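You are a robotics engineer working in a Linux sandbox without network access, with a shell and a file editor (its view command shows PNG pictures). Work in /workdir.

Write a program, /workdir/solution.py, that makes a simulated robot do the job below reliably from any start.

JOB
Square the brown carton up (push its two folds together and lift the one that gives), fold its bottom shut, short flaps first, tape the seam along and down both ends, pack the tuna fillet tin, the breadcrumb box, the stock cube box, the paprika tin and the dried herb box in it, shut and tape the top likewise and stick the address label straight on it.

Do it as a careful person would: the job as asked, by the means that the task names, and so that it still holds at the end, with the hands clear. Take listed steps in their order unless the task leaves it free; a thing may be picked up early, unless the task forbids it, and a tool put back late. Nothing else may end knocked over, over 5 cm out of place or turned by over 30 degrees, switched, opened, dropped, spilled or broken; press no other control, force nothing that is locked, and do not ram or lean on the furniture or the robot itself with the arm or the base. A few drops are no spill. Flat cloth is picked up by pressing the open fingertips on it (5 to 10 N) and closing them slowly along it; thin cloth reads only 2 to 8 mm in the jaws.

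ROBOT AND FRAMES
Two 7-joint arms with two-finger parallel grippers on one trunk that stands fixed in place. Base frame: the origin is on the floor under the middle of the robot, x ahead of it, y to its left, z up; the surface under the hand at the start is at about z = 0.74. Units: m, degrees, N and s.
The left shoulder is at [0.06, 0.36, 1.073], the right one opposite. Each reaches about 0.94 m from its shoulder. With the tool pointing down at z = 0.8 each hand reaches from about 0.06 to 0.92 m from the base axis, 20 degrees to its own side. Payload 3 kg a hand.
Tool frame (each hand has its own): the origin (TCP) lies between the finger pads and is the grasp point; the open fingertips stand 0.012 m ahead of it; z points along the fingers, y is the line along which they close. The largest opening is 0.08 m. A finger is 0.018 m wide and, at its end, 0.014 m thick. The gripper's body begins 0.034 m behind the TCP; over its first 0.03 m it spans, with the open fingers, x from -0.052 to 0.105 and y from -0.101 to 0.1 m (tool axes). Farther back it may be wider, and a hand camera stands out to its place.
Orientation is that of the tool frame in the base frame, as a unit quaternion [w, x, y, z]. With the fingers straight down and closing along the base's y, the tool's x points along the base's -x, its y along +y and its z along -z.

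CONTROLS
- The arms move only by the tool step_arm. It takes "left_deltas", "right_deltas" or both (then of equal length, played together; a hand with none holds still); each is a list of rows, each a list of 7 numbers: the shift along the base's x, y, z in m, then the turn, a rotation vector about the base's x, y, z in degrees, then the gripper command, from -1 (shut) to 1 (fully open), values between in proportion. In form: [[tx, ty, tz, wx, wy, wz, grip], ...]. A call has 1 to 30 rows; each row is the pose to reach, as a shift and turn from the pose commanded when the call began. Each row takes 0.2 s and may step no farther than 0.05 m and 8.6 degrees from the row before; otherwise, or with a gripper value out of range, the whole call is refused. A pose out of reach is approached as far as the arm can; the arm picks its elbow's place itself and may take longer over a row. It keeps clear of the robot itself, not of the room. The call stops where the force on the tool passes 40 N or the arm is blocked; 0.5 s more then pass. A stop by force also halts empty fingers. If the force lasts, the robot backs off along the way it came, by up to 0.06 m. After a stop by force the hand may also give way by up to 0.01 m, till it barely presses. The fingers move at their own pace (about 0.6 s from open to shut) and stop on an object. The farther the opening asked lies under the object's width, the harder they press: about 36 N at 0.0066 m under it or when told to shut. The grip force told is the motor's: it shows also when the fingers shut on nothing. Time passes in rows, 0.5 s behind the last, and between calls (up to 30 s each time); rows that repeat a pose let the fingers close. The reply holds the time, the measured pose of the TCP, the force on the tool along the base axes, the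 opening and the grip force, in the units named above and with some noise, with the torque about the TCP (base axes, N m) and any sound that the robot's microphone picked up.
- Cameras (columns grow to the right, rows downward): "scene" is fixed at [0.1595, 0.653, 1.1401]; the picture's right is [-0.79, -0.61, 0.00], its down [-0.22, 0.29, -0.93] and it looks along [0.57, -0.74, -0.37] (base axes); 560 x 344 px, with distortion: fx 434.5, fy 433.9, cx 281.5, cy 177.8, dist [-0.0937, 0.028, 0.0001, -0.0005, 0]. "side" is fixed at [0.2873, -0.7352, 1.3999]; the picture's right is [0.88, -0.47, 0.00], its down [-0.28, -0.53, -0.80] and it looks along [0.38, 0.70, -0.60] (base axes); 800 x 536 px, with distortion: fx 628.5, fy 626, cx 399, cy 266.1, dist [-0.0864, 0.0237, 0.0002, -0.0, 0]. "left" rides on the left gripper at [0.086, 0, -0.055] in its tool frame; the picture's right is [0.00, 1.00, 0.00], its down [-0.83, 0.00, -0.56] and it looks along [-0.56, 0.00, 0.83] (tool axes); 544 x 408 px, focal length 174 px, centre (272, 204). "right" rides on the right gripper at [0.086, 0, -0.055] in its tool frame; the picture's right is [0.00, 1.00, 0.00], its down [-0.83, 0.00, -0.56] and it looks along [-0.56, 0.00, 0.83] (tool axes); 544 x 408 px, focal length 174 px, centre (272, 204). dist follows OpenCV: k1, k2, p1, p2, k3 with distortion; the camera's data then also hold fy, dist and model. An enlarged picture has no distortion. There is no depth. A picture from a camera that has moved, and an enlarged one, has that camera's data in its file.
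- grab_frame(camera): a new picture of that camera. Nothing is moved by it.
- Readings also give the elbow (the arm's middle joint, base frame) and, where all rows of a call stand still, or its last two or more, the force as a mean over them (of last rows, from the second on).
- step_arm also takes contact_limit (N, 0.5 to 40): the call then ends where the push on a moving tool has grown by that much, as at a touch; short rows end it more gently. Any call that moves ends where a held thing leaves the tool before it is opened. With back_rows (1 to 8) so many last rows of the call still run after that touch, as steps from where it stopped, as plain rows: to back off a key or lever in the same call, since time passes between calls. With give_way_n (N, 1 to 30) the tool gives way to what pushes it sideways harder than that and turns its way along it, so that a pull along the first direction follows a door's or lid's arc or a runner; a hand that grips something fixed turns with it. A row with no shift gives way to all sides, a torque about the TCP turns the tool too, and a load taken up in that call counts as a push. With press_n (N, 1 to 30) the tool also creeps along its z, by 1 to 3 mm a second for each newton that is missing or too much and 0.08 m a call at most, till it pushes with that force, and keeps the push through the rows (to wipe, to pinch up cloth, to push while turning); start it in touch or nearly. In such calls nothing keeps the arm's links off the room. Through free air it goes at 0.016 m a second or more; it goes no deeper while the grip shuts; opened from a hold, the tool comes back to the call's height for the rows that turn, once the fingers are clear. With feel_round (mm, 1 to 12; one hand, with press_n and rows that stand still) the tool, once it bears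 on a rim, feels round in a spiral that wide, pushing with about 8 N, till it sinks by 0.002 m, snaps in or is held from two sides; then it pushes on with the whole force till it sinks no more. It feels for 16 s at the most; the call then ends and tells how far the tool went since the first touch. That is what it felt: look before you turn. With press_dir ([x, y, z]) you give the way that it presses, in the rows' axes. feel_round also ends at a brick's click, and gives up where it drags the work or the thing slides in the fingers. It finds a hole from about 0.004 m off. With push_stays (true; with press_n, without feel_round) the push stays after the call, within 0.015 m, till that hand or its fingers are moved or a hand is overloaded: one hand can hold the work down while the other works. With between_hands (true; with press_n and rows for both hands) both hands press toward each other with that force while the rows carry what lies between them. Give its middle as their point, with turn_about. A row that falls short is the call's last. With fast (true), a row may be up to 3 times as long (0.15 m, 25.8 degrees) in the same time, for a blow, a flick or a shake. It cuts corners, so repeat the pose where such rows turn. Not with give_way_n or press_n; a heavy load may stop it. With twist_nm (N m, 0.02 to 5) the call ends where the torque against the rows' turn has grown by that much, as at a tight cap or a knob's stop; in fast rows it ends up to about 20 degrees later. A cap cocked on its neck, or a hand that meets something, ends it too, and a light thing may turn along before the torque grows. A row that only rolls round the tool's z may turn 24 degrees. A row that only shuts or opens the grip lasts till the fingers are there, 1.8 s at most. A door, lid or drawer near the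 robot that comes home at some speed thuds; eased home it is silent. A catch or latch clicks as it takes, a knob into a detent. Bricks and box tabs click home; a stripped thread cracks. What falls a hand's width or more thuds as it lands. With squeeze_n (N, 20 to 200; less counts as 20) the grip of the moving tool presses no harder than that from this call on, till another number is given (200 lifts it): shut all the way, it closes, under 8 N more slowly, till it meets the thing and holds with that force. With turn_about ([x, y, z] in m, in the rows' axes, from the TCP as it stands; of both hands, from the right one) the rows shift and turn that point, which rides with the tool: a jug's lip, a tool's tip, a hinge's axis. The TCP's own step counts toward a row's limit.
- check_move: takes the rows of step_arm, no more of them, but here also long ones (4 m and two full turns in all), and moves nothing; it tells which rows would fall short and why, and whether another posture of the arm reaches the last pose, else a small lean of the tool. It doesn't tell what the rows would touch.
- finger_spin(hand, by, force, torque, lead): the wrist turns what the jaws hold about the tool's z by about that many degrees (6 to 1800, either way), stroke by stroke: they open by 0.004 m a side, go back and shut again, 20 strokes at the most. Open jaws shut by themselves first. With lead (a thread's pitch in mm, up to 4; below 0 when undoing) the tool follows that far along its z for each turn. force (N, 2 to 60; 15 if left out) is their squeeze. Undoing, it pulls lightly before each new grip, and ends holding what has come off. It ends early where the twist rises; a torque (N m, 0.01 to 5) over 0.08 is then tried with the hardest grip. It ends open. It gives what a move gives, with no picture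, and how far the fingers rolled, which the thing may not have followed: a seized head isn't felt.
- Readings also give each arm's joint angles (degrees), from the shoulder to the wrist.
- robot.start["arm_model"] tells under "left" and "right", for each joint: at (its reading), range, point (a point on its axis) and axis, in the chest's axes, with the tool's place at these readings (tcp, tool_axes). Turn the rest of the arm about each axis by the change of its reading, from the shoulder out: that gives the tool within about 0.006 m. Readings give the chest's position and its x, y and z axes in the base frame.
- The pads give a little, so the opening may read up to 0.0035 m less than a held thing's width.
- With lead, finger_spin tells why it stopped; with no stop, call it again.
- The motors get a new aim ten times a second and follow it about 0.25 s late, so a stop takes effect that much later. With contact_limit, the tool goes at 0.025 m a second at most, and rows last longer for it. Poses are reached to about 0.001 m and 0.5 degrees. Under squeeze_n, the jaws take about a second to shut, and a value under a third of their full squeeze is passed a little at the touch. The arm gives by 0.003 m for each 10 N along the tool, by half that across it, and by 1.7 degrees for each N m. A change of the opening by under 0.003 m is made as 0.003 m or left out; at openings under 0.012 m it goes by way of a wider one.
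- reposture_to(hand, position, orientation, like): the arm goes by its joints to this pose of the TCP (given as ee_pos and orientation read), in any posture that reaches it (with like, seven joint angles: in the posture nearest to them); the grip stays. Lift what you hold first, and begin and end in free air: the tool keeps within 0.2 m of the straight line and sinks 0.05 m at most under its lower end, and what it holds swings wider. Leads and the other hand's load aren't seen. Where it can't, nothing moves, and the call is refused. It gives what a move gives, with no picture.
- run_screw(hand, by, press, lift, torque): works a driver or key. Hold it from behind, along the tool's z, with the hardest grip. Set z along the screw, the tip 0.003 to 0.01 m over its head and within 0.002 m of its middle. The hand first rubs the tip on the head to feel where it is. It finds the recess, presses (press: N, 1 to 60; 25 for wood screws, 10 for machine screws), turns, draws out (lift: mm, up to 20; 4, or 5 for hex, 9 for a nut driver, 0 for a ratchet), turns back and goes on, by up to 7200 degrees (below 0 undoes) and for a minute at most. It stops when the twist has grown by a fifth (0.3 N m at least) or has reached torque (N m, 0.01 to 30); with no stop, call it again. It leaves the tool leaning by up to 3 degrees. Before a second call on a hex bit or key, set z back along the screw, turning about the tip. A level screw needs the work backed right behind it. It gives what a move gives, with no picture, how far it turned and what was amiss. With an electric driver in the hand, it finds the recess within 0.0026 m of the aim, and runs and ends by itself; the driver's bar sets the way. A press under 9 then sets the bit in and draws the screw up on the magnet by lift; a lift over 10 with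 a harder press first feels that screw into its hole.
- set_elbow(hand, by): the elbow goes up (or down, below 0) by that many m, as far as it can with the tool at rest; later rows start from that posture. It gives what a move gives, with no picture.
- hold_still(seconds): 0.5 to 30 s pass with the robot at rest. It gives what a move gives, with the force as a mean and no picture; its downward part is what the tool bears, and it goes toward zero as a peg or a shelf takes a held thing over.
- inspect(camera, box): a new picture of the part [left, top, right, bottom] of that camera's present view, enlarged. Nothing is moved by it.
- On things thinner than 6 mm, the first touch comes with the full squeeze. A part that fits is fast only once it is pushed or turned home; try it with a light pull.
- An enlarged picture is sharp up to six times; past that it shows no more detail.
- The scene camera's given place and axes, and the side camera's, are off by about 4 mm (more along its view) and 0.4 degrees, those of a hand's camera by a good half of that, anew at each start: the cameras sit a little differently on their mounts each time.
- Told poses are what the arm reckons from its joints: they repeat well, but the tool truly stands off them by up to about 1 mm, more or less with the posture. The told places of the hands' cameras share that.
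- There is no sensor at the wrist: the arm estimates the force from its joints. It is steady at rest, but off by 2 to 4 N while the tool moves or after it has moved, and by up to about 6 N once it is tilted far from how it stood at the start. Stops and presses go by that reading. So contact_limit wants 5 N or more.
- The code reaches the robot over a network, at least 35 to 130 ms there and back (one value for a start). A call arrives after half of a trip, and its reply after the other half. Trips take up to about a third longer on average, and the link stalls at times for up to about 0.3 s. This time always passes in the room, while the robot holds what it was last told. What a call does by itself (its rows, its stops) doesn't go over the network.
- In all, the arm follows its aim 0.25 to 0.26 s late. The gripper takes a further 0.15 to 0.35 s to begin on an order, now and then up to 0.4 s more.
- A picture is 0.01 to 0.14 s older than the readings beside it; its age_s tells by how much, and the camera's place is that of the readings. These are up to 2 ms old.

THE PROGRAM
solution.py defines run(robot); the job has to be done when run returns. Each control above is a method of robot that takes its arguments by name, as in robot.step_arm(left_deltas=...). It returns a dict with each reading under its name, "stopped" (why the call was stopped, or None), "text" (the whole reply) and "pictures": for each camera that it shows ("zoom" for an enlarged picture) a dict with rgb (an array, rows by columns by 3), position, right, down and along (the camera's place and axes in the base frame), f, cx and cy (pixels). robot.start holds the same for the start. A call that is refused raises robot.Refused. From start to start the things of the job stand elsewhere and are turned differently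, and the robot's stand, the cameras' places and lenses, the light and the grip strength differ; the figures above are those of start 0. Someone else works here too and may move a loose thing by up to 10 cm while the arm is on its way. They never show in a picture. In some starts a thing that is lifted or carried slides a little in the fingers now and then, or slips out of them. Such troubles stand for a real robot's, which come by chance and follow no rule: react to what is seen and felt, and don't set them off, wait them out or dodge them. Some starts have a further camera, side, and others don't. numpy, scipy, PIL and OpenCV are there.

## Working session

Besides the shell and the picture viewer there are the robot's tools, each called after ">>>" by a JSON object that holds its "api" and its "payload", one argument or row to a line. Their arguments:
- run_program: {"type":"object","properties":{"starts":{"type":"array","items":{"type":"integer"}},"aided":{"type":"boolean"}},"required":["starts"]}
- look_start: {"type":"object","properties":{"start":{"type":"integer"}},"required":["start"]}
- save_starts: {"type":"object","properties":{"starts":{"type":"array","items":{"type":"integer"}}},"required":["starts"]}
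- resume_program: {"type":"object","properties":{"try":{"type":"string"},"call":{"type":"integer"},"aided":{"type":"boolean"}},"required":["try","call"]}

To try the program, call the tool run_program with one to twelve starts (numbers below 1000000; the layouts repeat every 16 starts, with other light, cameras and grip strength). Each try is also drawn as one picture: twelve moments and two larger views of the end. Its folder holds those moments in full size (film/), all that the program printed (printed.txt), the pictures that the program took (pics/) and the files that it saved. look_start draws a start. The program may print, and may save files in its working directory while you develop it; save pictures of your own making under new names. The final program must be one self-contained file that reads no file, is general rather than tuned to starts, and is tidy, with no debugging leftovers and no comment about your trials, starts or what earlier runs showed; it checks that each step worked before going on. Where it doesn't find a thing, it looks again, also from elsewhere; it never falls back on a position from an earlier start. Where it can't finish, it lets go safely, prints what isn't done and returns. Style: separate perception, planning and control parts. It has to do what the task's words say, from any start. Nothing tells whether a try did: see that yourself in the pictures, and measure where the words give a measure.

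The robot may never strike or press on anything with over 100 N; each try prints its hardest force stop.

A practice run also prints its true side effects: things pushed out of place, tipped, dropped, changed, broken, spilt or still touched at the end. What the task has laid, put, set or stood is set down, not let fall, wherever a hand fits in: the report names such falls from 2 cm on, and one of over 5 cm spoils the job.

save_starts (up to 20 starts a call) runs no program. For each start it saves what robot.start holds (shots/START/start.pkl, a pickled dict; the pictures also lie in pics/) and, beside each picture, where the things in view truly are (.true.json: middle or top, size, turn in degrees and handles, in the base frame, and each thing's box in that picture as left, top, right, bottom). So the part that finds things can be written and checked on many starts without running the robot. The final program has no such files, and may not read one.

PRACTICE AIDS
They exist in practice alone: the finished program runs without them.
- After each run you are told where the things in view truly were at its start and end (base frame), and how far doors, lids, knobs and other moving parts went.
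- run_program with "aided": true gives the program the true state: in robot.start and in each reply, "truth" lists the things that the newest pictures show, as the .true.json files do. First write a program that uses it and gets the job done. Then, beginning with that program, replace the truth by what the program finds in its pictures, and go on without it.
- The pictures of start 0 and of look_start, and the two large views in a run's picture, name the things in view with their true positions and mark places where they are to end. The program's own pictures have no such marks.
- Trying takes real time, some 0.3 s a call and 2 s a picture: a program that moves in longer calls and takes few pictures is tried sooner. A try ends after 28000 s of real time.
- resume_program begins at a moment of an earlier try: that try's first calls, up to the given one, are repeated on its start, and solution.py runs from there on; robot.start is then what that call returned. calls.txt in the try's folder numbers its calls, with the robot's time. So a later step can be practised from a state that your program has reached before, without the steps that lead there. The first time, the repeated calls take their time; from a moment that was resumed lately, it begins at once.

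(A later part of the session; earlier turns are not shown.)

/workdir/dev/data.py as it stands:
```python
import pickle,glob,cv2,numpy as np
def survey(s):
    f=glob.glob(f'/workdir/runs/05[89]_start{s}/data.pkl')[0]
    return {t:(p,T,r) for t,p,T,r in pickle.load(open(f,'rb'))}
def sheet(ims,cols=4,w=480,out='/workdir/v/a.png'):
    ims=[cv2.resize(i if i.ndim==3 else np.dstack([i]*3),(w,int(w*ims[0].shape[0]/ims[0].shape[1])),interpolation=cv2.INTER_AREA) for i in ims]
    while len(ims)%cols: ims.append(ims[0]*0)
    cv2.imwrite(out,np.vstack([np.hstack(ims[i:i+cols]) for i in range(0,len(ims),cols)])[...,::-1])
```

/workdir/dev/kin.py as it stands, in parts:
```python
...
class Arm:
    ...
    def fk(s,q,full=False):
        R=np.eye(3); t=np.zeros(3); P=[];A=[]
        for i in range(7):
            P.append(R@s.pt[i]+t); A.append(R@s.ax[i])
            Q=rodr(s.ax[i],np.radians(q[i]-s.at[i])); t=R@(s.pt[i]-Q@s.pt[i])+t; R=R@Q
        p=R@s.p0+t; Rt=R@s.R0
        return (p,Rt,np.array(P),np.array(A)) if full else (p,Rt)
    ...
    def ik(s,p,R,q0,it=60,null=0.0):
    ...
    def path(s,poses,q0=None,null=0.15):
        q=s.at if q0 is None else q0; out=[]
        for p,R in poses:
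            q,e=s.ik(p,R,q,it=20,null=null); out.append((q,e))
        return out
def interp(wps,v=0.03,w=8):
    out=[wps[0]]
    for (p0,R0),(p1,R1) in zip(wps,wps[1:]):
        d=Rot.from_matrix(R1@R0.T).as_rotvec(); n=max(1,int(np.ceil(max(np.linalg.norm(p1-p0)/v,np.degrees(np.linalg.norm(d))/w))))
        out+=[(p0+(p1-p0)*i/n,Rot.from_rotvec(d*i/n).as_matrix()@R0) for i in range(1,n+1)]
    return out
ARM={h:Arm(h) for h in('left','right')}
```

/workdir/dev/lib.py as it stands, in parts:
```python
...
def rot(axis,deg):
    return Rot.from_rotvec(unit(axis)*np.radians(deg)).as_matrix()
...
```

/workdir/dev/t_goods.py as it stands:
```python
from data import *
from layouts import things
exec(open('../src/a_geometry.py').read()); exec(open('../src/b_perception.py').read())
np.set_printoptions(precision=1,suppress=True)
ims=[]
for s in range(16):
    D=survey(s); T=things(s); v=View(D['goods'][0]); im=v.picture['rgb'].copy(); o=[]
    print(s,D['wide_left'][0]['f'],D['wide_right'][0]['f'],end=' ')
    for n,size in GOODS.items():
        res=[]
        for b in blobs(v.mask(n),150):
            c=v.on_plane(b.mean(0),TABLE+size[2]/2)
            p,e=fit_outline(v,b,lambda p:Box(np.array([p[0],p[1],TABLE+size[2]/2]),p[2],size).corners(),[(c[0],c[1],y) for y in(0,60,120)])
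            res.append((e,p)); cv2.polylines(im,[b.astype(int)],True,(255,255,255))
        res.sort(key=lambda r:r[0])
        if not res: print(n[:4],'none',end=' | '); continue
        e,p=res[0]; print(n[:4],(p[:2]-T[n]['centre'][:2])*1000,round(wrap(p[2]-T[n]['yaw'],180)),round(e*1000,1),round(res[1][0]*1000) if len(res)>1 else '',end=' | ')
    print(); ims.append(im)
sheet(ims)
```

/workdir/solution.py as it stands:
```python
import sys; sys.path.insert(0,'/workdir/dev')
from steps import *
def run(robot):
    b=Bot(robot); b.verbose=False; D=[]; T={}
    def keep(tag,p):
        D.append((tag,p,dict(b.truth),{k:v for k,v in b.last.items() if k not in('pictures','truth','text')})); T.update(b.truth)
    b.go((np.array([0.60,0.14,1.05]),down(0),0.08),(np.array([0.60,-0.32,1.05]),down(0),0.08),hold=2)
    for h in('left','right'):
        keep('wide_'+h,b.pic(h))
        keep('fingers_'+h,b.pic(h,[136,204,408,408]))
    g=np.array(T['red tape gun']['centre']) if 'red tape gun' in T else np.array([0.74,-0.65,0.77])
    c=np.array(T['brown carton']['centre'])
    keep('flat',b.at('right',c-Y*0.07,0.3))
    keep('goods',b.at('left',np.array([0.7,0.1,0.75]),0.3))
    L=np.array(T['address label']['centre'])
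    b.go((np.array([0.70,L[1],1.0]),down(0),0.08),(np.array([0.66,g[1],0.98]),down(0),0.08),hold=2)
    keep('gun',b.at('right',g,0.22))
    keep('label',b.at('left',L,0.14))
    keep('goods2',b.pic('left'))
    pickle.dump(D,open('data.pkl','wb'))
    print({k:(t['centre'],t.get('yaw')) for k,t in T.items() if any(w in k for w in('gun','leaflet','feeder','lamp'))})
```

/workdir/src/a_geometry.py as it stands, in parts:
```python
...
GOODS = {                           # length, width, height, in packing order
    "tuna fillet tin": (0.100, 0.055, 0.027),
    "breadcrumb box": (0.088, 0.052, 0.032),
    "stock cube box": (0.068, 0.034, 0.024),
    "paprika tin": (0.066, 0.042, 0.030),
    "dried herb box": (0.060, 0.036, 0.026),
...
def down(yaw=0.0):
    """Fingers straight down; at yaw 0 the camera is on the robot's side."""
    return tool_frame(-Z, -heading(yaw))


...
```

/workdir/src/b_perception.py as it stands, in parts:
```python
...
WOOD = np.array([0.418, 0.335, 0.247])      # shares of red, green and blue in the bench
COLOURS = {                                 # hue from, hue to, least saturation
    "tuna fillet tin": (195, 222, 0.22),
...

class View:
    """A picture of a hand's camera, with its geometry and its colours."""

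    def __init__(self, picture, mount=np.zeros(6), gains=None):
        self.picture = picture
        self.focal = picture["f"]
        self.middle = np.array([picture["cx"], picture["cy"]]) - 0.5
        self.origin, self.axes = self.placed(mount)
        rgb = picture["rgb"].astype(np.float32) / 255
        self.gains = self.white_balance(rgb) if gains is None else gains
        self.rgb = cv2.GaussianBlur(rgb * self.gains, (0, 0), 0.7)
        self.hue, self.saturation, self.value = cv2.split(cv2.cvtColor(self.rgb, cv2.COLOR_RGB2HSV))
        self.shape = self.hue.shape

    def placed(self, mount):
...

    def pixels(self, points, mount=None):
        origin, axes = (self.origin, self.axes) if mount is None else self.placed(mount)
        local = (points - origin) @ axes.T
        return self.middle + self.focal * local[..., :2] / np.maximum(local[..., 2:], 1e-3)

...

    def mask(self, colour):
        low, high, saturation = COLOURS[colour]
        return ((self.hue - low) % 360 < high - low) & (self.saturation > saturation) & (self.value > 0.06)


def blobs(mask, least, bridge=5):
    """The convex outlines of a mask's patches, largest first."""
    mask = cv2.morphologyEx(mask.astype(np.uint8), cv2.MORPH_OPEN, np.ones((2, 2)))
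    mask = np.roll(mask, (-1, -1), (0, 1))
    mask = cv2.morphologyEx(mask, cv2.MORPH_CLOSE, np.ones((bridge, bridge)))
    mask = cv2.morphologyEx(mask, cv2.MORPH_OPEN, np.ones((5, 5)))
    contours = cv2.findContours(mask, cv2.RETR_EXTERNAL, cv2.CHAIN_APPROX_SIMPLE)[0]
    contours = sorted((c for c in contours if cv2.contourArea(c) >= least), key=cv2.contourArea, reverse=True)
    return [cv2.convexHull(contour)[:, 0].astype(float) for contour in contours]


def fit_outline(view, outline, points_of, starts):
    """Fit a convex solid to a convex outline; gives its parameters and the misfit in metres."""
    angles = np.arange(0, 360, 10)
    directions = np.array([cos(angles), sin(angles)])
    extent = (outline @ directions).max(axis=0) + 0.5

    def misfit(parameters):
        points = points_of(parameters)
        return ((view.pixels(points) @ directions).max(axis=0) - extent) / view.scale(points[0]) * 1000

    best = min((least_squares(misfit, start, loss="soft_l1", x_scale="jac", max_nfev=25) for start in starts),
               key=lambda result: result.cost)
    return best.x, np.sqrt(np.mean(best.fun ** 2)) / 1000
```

View /workdir/v/a.png

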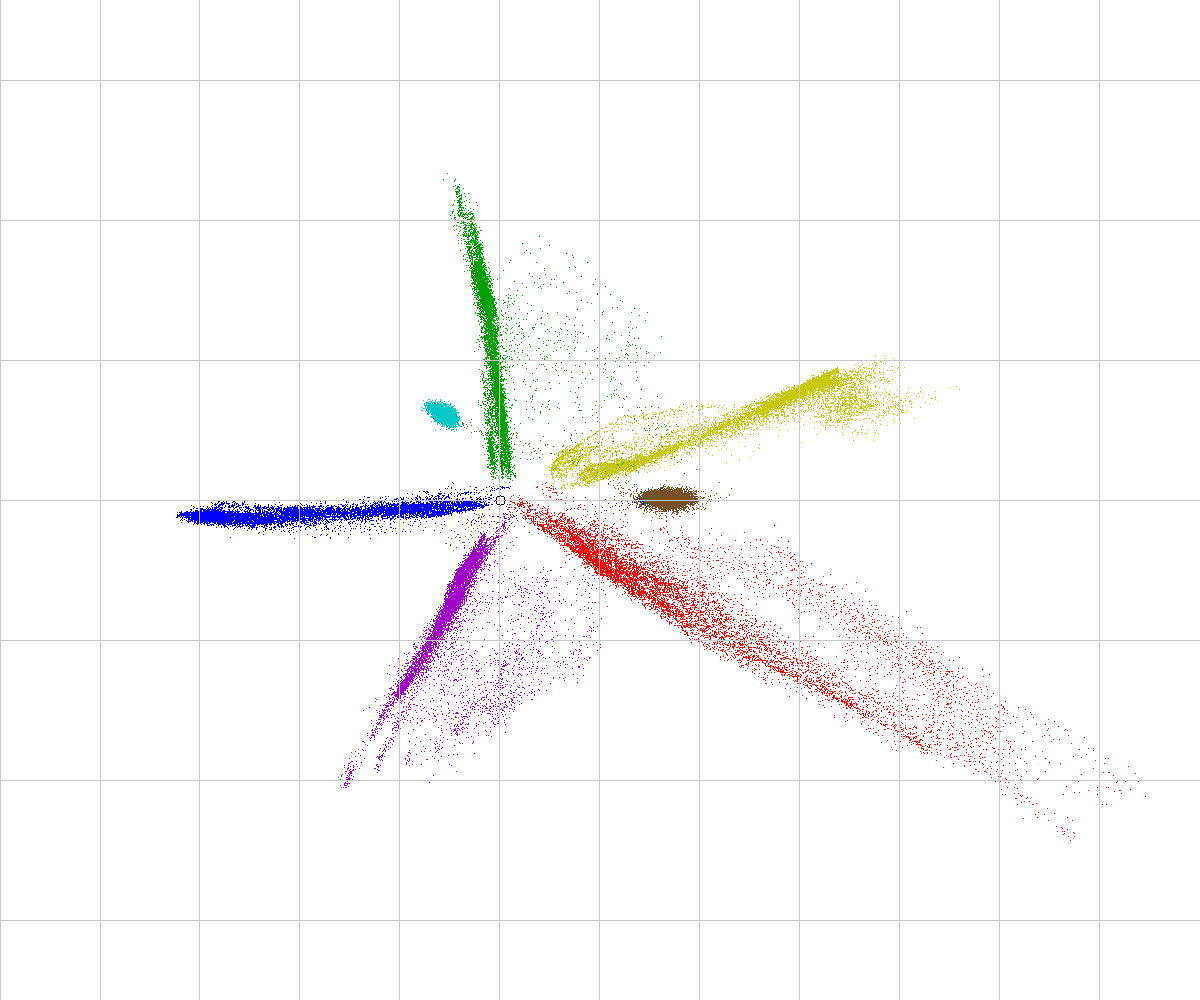

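```bash
cd /workdir; python3 - <<'EOF'
s=open('src/b_perception.py').read()
a=s.index('COLOURS = {'); b=s.index('class View')
s=s[:a]+'''# Each colour is a stretch, from pale to deep, in the plane of
# (red less blue, green less their mean), both as shares of the sum.
COLOURS = {
    "blue": ((-0.045, -0.003), (-0.32, -0.012)),
    "yellow": ((0.075, 0.020), (0.38, 0.095)),
    "green": ((0.000, 0.028), (-0.03, 0.220)),
    "red": ((0.045, -0.020), (0.55, -0.200)),
    "purple": ((-0.018, -0.032), (-0.14, -0.200)),
    "brown": ((0.150, 0.001), (0.23, 0.001)),
    "orange": ((0.330, -0.008), (0.55, -0.030)),
    "mat": ((-0.045, 0.055), (-0.075, 0.070)),
    "grey": ((-0.020, 0.000), (0.02, 0.000)),
}
PACKAGING = dict(zip(GOODS, ("blue", "yellow", "green", "red", "purple")))


'''+s[b:]
s=s.replace('''        self.hue, self.saturation, self.value = cv2.split(cv2.cvtColor(self.rgb, cv2.COLOR_RGB2HSV))
        self.shape = self.hue.shape
''','''        self.shape = rgb.shape[:2]
        self.brightness = self.rgb.mean(axis=2)
        self.unlike = self.colour_distances()
        self.least_unlike = np.min(list(self.unlike.values()), axis=0)
''')
a=s.index('    def mask(self'); b=s.index('def fit_outline')
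s=s[:a]+'''    def mask(self, colour):
        return self.unlike[colour] <= self.least_unlike

    def outlines(self, colour, least_area):
        """The convex outlines of the patches of one colour, largest first."""
        core = morph(morph(self.mask(colour), cv2.MORPH_CLOSE, 3), cv2.MORPH_OPEN, 5)
        rim = self.unlike[colour] < np.minimum(self.unlike["brown"], self.unlike["mat"])
        patches = morph(core, cv2.MORPH_CLOSE, 9) | (morph(core, cv2.MORPH_DILATE, 5) & rim)
        contours = cv2.findContours(patches.astype(np.uint8), cv2.RETR_EXTERNAL, cv2.CHAIN_APPROX_SIMPLE)[0]
        contours = sorted(contours, key=cv2.contourArea, reverse=True)
        return [cv2.convexHull(c)[:, 0].astype(float) for c in contours if cv2.contourArea(c) >= least_area]


def morph(mask, operation, size):
    kernel = cv2.getStructuringElement(cv2.MORPH_ELLIPSE, (size, size))
    return cv2.morphologyEx(mask.astype(np.uint8), operation, kernel) > 0


'''+s[b:]
s=s.replace('''    def pixels(self''','''    def colour_distances(self):
        red, green, blue = cv2.split(self.rgb)
        total = red + green + blue + 0.01
        warm, leafy = (red - blue) / total, (green - (red + blue) / 2) / total * 2.5
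        distances = {}
        for colour, ((x0, y0), (x1, y1)) in COLOURS.items():
            x, y, dx, dy = warm - x0, leafy - y0 * 2.5, x1 - x0, (y1 - y0) * 2.5
            depth = np.clip((x * dx + y * dy) / (dx * dx + dy * dy), 0, 1)
            distances[colour] = np.hypot(x - depth * dx, y - depth * dy)
        return distances

    def pixels(self''',1)
open('src/b_perception.py','w').write(s)
s=open('dev/t_goods.py').read().replace('blobs(v.mask(n),150)','v.outlines(PACKAGING[n],300)').replace("D['wide_left'][0]['f'],D['wide_right'][0]['f'],","")
open('dev/t_goods.py','w').write(s)
EOF
cd dev; time python3 t_goods.py
```

```text
0 tuna [ 5.4 -2.1] -1 1.9 8 | brea [ 4.3 -1.3] 0 0.9 17 | stoc [ 5.1 -1.3] 1 1.1 12 | papr [ 4.8 -1.2] 2 2.3 11 | drie [ 5.4 -2.1] 1 1.0 4 | 
1 tuna [-2.5 -0.1] 0 2.1 18 | brea [-4.2 -1.6] 1 1.1 30 | stoc [-2.8 -1. ] 0 2.8 14 | papr [-3.2  0.4] 0 2.2 13 | drie [-4.6 -0.5] 0 1.8 12 | 
2 tuna [-0.9  1. ] 0 2.6 12 | brea [-3.   1.9] 0 1.3 29 | stoc [-1.7  1.9] -2 2.8 13 | papr [-4.7 -0.1] -2 2.4 15 | drie [-1.3  2.2] -2 1.9 6 | 
3 tuna [ 2.  -3.1] 0 1.6 9 | brea [ 3.1 -2.6] 1 0.6  | stoc [ 1.8 -3.2] 0 1.8 12 | papr [ 1.5 -1.9] -1 2.2 14 | drie [ 7.7 -6.3] 3 1.8 12 | 
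4 tuna [ 0.4 -0.6] 0 1.6 25 | brea [ 1.  -0.3] 0 0.9  | stoc [ 0.7 -1.7] -1 1.8 7 | papr [-0.2 -1.5] 0 1.7 12 | drie [ 0.6 -1.5] 2 1.2 10 | 
5 tuna [2.2 1.1] 0 1.6 20 | brea [1.9 0. ] 0 0.5 18 | stoc [ 1.8 -1.6] 1 1.7 12 | papr [12.9  2.4] -34 12.1 15 | drie [ 3.9 -1.8] 0 2.2 8 | 
6 tuna [-1.8 -0.8] 0 1.6 8 | brea [-1.2 -0.3] -1 0.6  | stoc [ 0.1 -3.9] 0 3.4 13 | papr [-0.4 -2.9] -2 1.2 17 | drie [-1.6 -1.5] 1 1.0 7 | 
7 tuna [-2.  -2.3] 0 1.8 7 | brea [-3.  -2.4] 0 0.8  | stoc [-1.8 -2. ] -1 1.7 12 | papr [-2.8 -2.2] 1 1.9 14 | drie [-2.9 -2.8] 0 1.2 6 | 
8 tuna [ 0.9 -3.8] 0 2.8 18 | brea [-0.9 -2.5] 0 0.9 22 | stoc [ 0.6 -1.7] 0 1.0 21 | papr [-0.6 -1.6] 0 1.8 12 | drie [-2.5 -2.1] 0 1.0 9 | 
9 tuna [0.6 0.7] 1 1.5 12 | brea [0.9 0.9] 0 0.6 23 | stoc [ 1.9 -1.4] -1 1.8 13 | papr [ 1.  -0.6] 1 1.8 12 | drie [ 2.1 -0.6] -1 1.7 8 | 
10 tuna [1.2 1.6] -1 1.4 8 | brea [4.3 0.7] -1 0.7 32 | stoc [ 0.7 -0.3] 1 1.5 12 | papr [1.5 0.9] 1 1.5 15 | drie [ 3.3 -0.7] 1 0.8 9 | 
11 tuna [ 1.8 -3.6] 2 2.5 9 | brea [ 3.1 -4.4] -1 0.8 21 | stoc [-0.3 -4.2] 1 2.1 15 | papr [-0.7 -3.7] 0 1.7 12 | drie [ 0.4 -5.1] 1 1.2 12 | 
12 tuna [-0.8 -2.9] -1 2.4 18 | brea [-1.6 -3.7] 0 1.0 21 | stoc [-1.9 -4.1] 1 1.5 14 | papr [-1.1 -1.5] 1 1.9 17 | drie [-1.3 -3.6] -3 2.0 6 | 
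13 tuna [ 2.9 -2.6] 0 0.8 11 | brea [ 5.3 -3.2] 0 0.7  | stoc [ 6.6 -5.4] -1 1.6 12 | papr [ 3.3 -5.6] -1 1.0 11 | drie [ 7.1 -1.9] 0 0.8 10 | 
14 tuna [5.3 2.3] 2 2.9 11 | brea [3.7 2.2] 0 1.1 28 | stoc [12.9 11.4] 33 15.4 17 | papr [3.9 3.8] 2 2.8 20 | drie [4.8 2.3] -1 1.1 3 | 
15 tuna [ 0.1 -2.9] 0 1.6 7 | brea [-2.  -3.4] 0 0.9 27 | stoc [ 0.7 -4.1] 2 1.7 13 | papr [ 1.8 -1.2] -4 4.2 16 | drie [ 0.  -2.2] 1 1.7 10 | 
real	0m5.585s
user	0m5.674s
sys	0m0.104s
```

View /workdir/v/a.png

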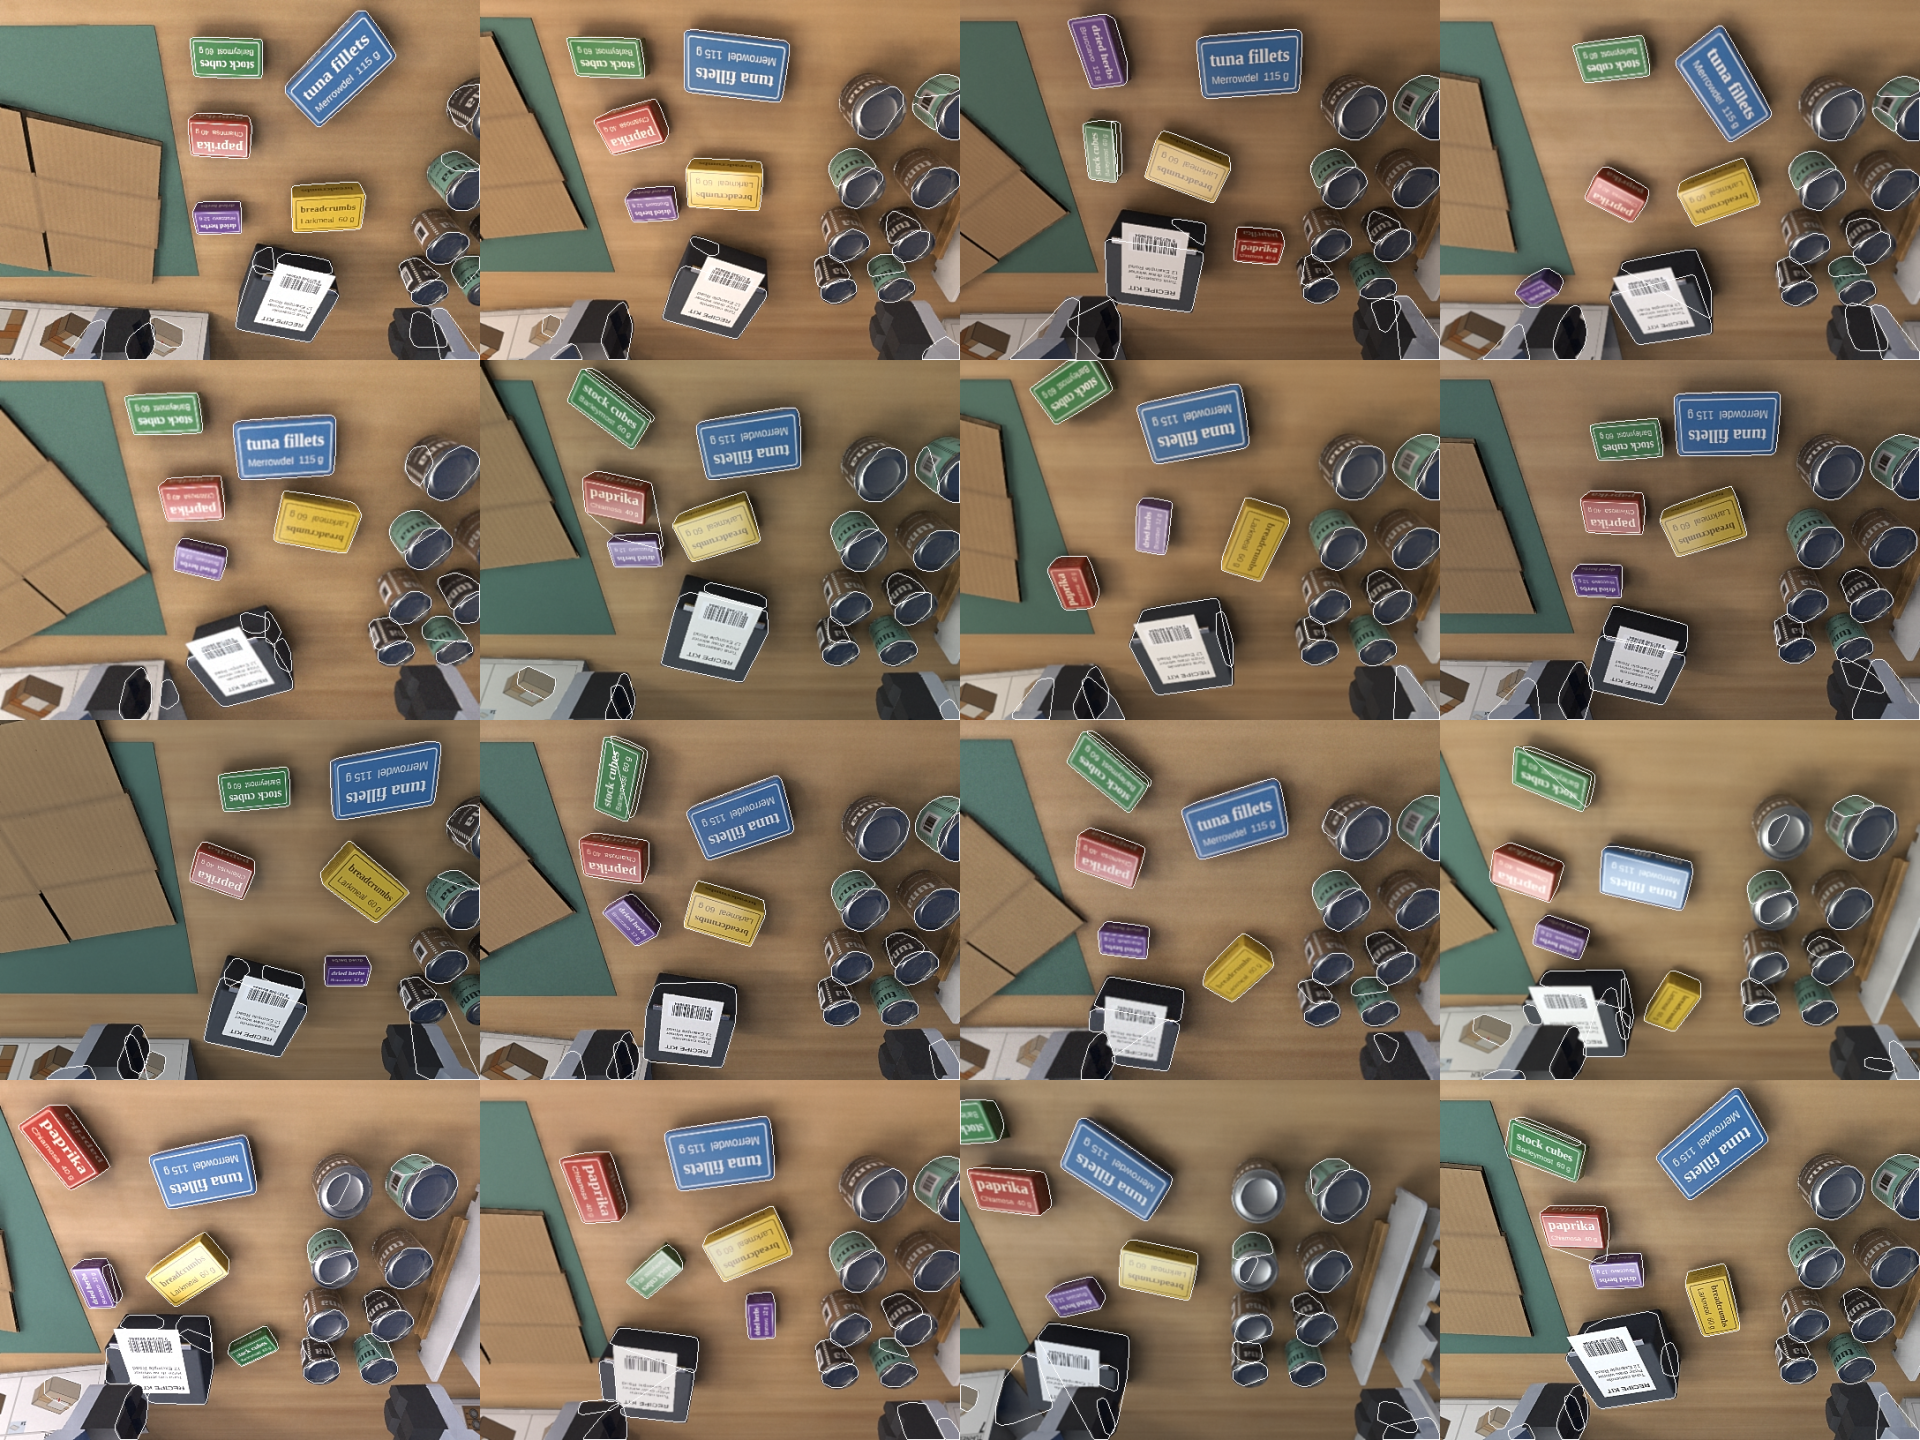

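```bash
cd /workdir/dev; cat > t_roll.py <<'EOF'
from kin import *
for h,sg in(('left',1),('right',-1)):
    A=ARM[h]
    for p in ((0.64,-0.3*-sg*0+(-0.3 if sg<0 else 0.1),0.85),(0.6,0.15 if sg<0 else -0.15,0.8),(0.7,-0.6 if sg<0 else 0.3,0.8)):
        p=np.array(p); o=[]
        for d in(1,-1):
            ys=np.arange(0,300,10)*d
            r=A.path(interp([A.fk(A.at),(p,down(0))])[-30:]); q=r[-1][0]
            r=A.path([(p,down(y)) for y in ys],q)
            last=[y for y,(q_,e) in zip(ys,r) if e<1e-3]
            ok=0
            for y,(q_,e) in zip(ys,r):
                if e>1e-3: break
                ok=y
            o.append((ok,r[0][0][6].round(),r[9][0][6].round()))
        print(h,p,'heading',np.degrees(np.arctan2(p[1]-0.36*sg,p[0]-0.06)).round(),o,q.round())
def stretch(h,p,R):
    v=p-0.2104*R[:,2]-np.array([0.06,0.36*(1 if h=='left' else -1),1.073]); ax=v@R[:,2]
    return np.hypot(np.linalg.norm(v-ax*R[:,2])-0.088,ax)
rg=np.random.default_rng(0)
for tilt in(0,20,45,65):
    o=[]
    for az in(0,-45,-90):
        R=rot(rot(Z,az+90)@X,-tilt)@down(-60); q=ARM['left'].at
        for y in np.arange(0.1,-0.6,-0.005):
            p=np.array([0.66,y,0.82]); q,e=ARM['left'].ik(p,R,q,it=80)
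            if e>1e-3: break
        o.append((round(y,3),round(stretch('left',p,R),3),q[3].round(),q[5].round()))
    print(tilt,o)
EOF
python3 t_roll.py; cd ..; grep -rh "heard" runs/054_start0/printed.txt | head -3; grep -rho "STOP.*" runs/0[0-4]*/printed.txt | cut -c1-150 | sort | uniq -c | sort -rn | head; python3 -c "
import pickle
s=pickle.load(open('shots/0/start.pkl','rb')); print(s.keys()); print(s['text'][:1500])"; cat runs/015_start0/solution.py runs/020_start0/solution.py runs/025_start0/solution.py
```

```text
left [0.64 0.1  0.85] heading -24.0 [(np.int64(120), np.float64(29.0), np.float64(101.0)), (np.int64(-270), np.float64(29.0), np.float64(-52.0))] [ 15.  32.  10. 108.  -8.  40.  29.]
left [ 0.6  -0.15  0.8 ] heading -43.0 [(np.int64(90), np.float64(49.0), np.float64(115.0)), (np.int64(-270), np.float64(49.0), np.float64(-34.0))] [ 35.  56.  12.  74. -12.  51.  49.]
left [0.7 0.3 0.8] heading -5.0 [(np.int64(140), np.float64(7.0), np.float64(82.0)), (np.int64(-250), np.float64(7.0), np.float64(-71.0))] [  3.  39.   3. 105.  -3.  36.   7.]
right [ 0.64 -0.3   0.85] heading 6.0 [(np.int64(250), np.float64(5.0), np.float64(-76.0)), (np.int64(-150), np.float64(5.0), np.float64(84.0))] [  7.  25.  -1. 120.   1.  35.   5.]
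right [0.6  0.15 0.8 ] heading 43.0 [(np.int64(270), np.float64(47.0), np.float64(-36.0)), (np.int64(-90), np.float64(47.0), np.float64(114.0))] [38. 55.  8. 75. -8. 51. 47.]
right [ 0.7 -0.6  0.8] heading -21.0 [(np.int64(220), np.float64(-25.0), np.float64(-104.0)), (np.int64(-170), np.float64(-25.0), np.float64(55.0))] [-14.  45.  -7.  94.   8.  42. -25.]
0 [(np.float64(-0.18), np.float64(0.72), np.float64(27.0), np.float64(74.0)), (np.float64(-0.18), np.float64(0.72), np.float64(27.0), np.float64(74.0)), (np.float64(-0.18), np.float64(0.72), np.float64(27.0), np.float64(74.0))]
20 [(np.float64(-0.245), np.float64(0.721), np.float64(30.0), np.float64(57.0)), (np.float64(-0.27), np.float64(0.72), np.float64(30.0), np.float64(49.0)), (np.float64(-0.245), np.float64(0.721), np.float64(29.0), np.float64(57.0))]
45 [(np.float64(-0.285), np.float64(0.719), np.float64(27.0), np.float64(45.0)), (np.float64(-0.325), np.float64(0.719), np.float64(31.0), np.float64(18.0)), (np.float64(-0.295), np.float64(0.72), np.float64(30.0), np.float64(39.0))]
65 [(np.float64(-0.295), np.float64(0.718), np.float64(26.0), np.float64(63.0)), (np.float64(0.1), np.float64(0.473), np.float64(123.0), np.float64(-33.0)), (np.float64(-0.31), np.float64(0.72), np.float64(31.0), np.float64(31.0))]
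      1 STOP stopped in row 3 (left hand): the force on the tool passed its limit at 40 N (the readings are from after the stop); the commanded pose is now th
      1 STOP stopped in row 10 (left hand): the force on the tool passed its limit at 41 N (the readings are from after the stop); the commanded pose is now t
      1 STOP short
dict_keys(['stopped', 'text', 't', 'left_ee_pos', 'left_orientation', 'left_wrist_force', 'left_wrist_torque', 'left_opening', 'left_grasp_force', 'left_joint angles', 'left_elbow', 'right_ee_pos', 'right_orientation', 'right_wrist_force', 'right_wrist_torque', 'right_opening', 'right_grasp_force', 'right_joint angles', 'right_elbow', 'chest position', 'chest axes', 'pictures', 'arm_model'])
t: 0.0
left_ee_pos: [0.476, 0.237, 1.0185]
left_orientation: [0.0, 0.0, 1.0, 0.0]
left_wrist_force: [0.0, 0.0, 0.0]
left_wrist_torque: [0.0, 0.0, 0.0]
left_opening: 0.0799
left_grasp_force: 0.0
left_joint angles: [8.6, -15.9, 7.8, 144.1, 2.7, 51.6, 14.4]
left_elbow: [0.0511, 0.3499, 1.3989]
right_ee_pos: [0.4983, -0.1902, 0.9782]
right_orientation: [0.0, -0.001, 1.0, 0.0]
right_wrist_force: [0.0, 0.0, 0.0]
right_wrist_torque: [0.0, 0.0, 0.0]
right_opening: 0.0799
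right_grasp_force: 0.1
right_joint angles: [15.9, -5.8, 5.3, 140.3, 0.7, 45.5, 20.6]
right_elbow: [0.106, -0.3389, 1.3959]
chest position: [-0.0001, 0.0, 1.073]
chest axes: [[1.0, 0.0004, 0.0], [-0.0004, 1.0, 0.0], [0.0, 0.0, 1.0]]
import sys; sys.path.insert(0,'/workdir/dev')
from steps import *
def run(robot):
    b=Bot(robot); b.verbose=False
    c,u,w=carton(b,'side')
    slide(b,c,u,(0.625,-0.13))
    c,u,w=carton(b,'scene')
    pl,p0,arc=crack(b,c,u,w,66,lambda t: walls(b,t))
    b.mv('right',*[(p0+arc(th)-u*0.006,) for th in (60,50,40,30,22)],v=0.02)
    b.go((pl-u*0.012,),(p0+arc(22)+u*0.02,),v=0.005); walls(b,'released')
    b.go((pl-u*0.02+Z*0.2,),(p0+arc(22)+u*0.02+Z*0.15,)); walls(b,'away')
    b.state('scene')
import sys; sys.path.insert(0,'/workdir/dev')
from steps import *
def run(robot):
    b=Bot(robot); b.verbose=False
    c,u,w=carton(b,'side')
    slide(b,c,u,(0.655,-0.13))
    c,u,w=carton(b,'scene')
    square(b,c,u,w,152,lambda t: walls(b,t))
    b.state('scene')
import sys; sys.path.insert(0,'/workdir/dev')
from steps import *
def run(robot):
    b=Bot(robot); b.verbose=False; log=lambda t: hinges(b,tag=t)
    c,u,w=carton(b,'scene')
    stand(b,c,u,w,(0.665,-0.17))
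    b.mv('right',(b.pos('right')+Z*0.03,down(80)))
    for e in (-1,1):
        m,a,s=upright(b); n=np.cross(Z,s); n=-e*n*np.sign(n@a)
        short_flap(b,'right',m+a*e*0.11+Z*0.042,n,a,-Y,135,log)
    m,a,s=upright(b)
    b.mv('right',(b.pos('right')-Y*0.1,))
    b.mv('left',(np.array([0.65,0.05,1.08]),down(-80)))
    long_flaps(b,m,a,m[2]+0.0455,0,log)
    upright(b)
```

```bash
cd /workdir; ls; ls src dev
```

```text
dev
mont.py
pics
runs
shots
solution.py
src
start0
v
dev:
__pycache__
colstat.py
data.py
kin.py
layouts.py
lib.py
ortho.py
reach1.py
reach2.py
steps.py
t_col.py
t_goods.py
t_roll.py

src:
a_geometry.py
b_perception.py
```

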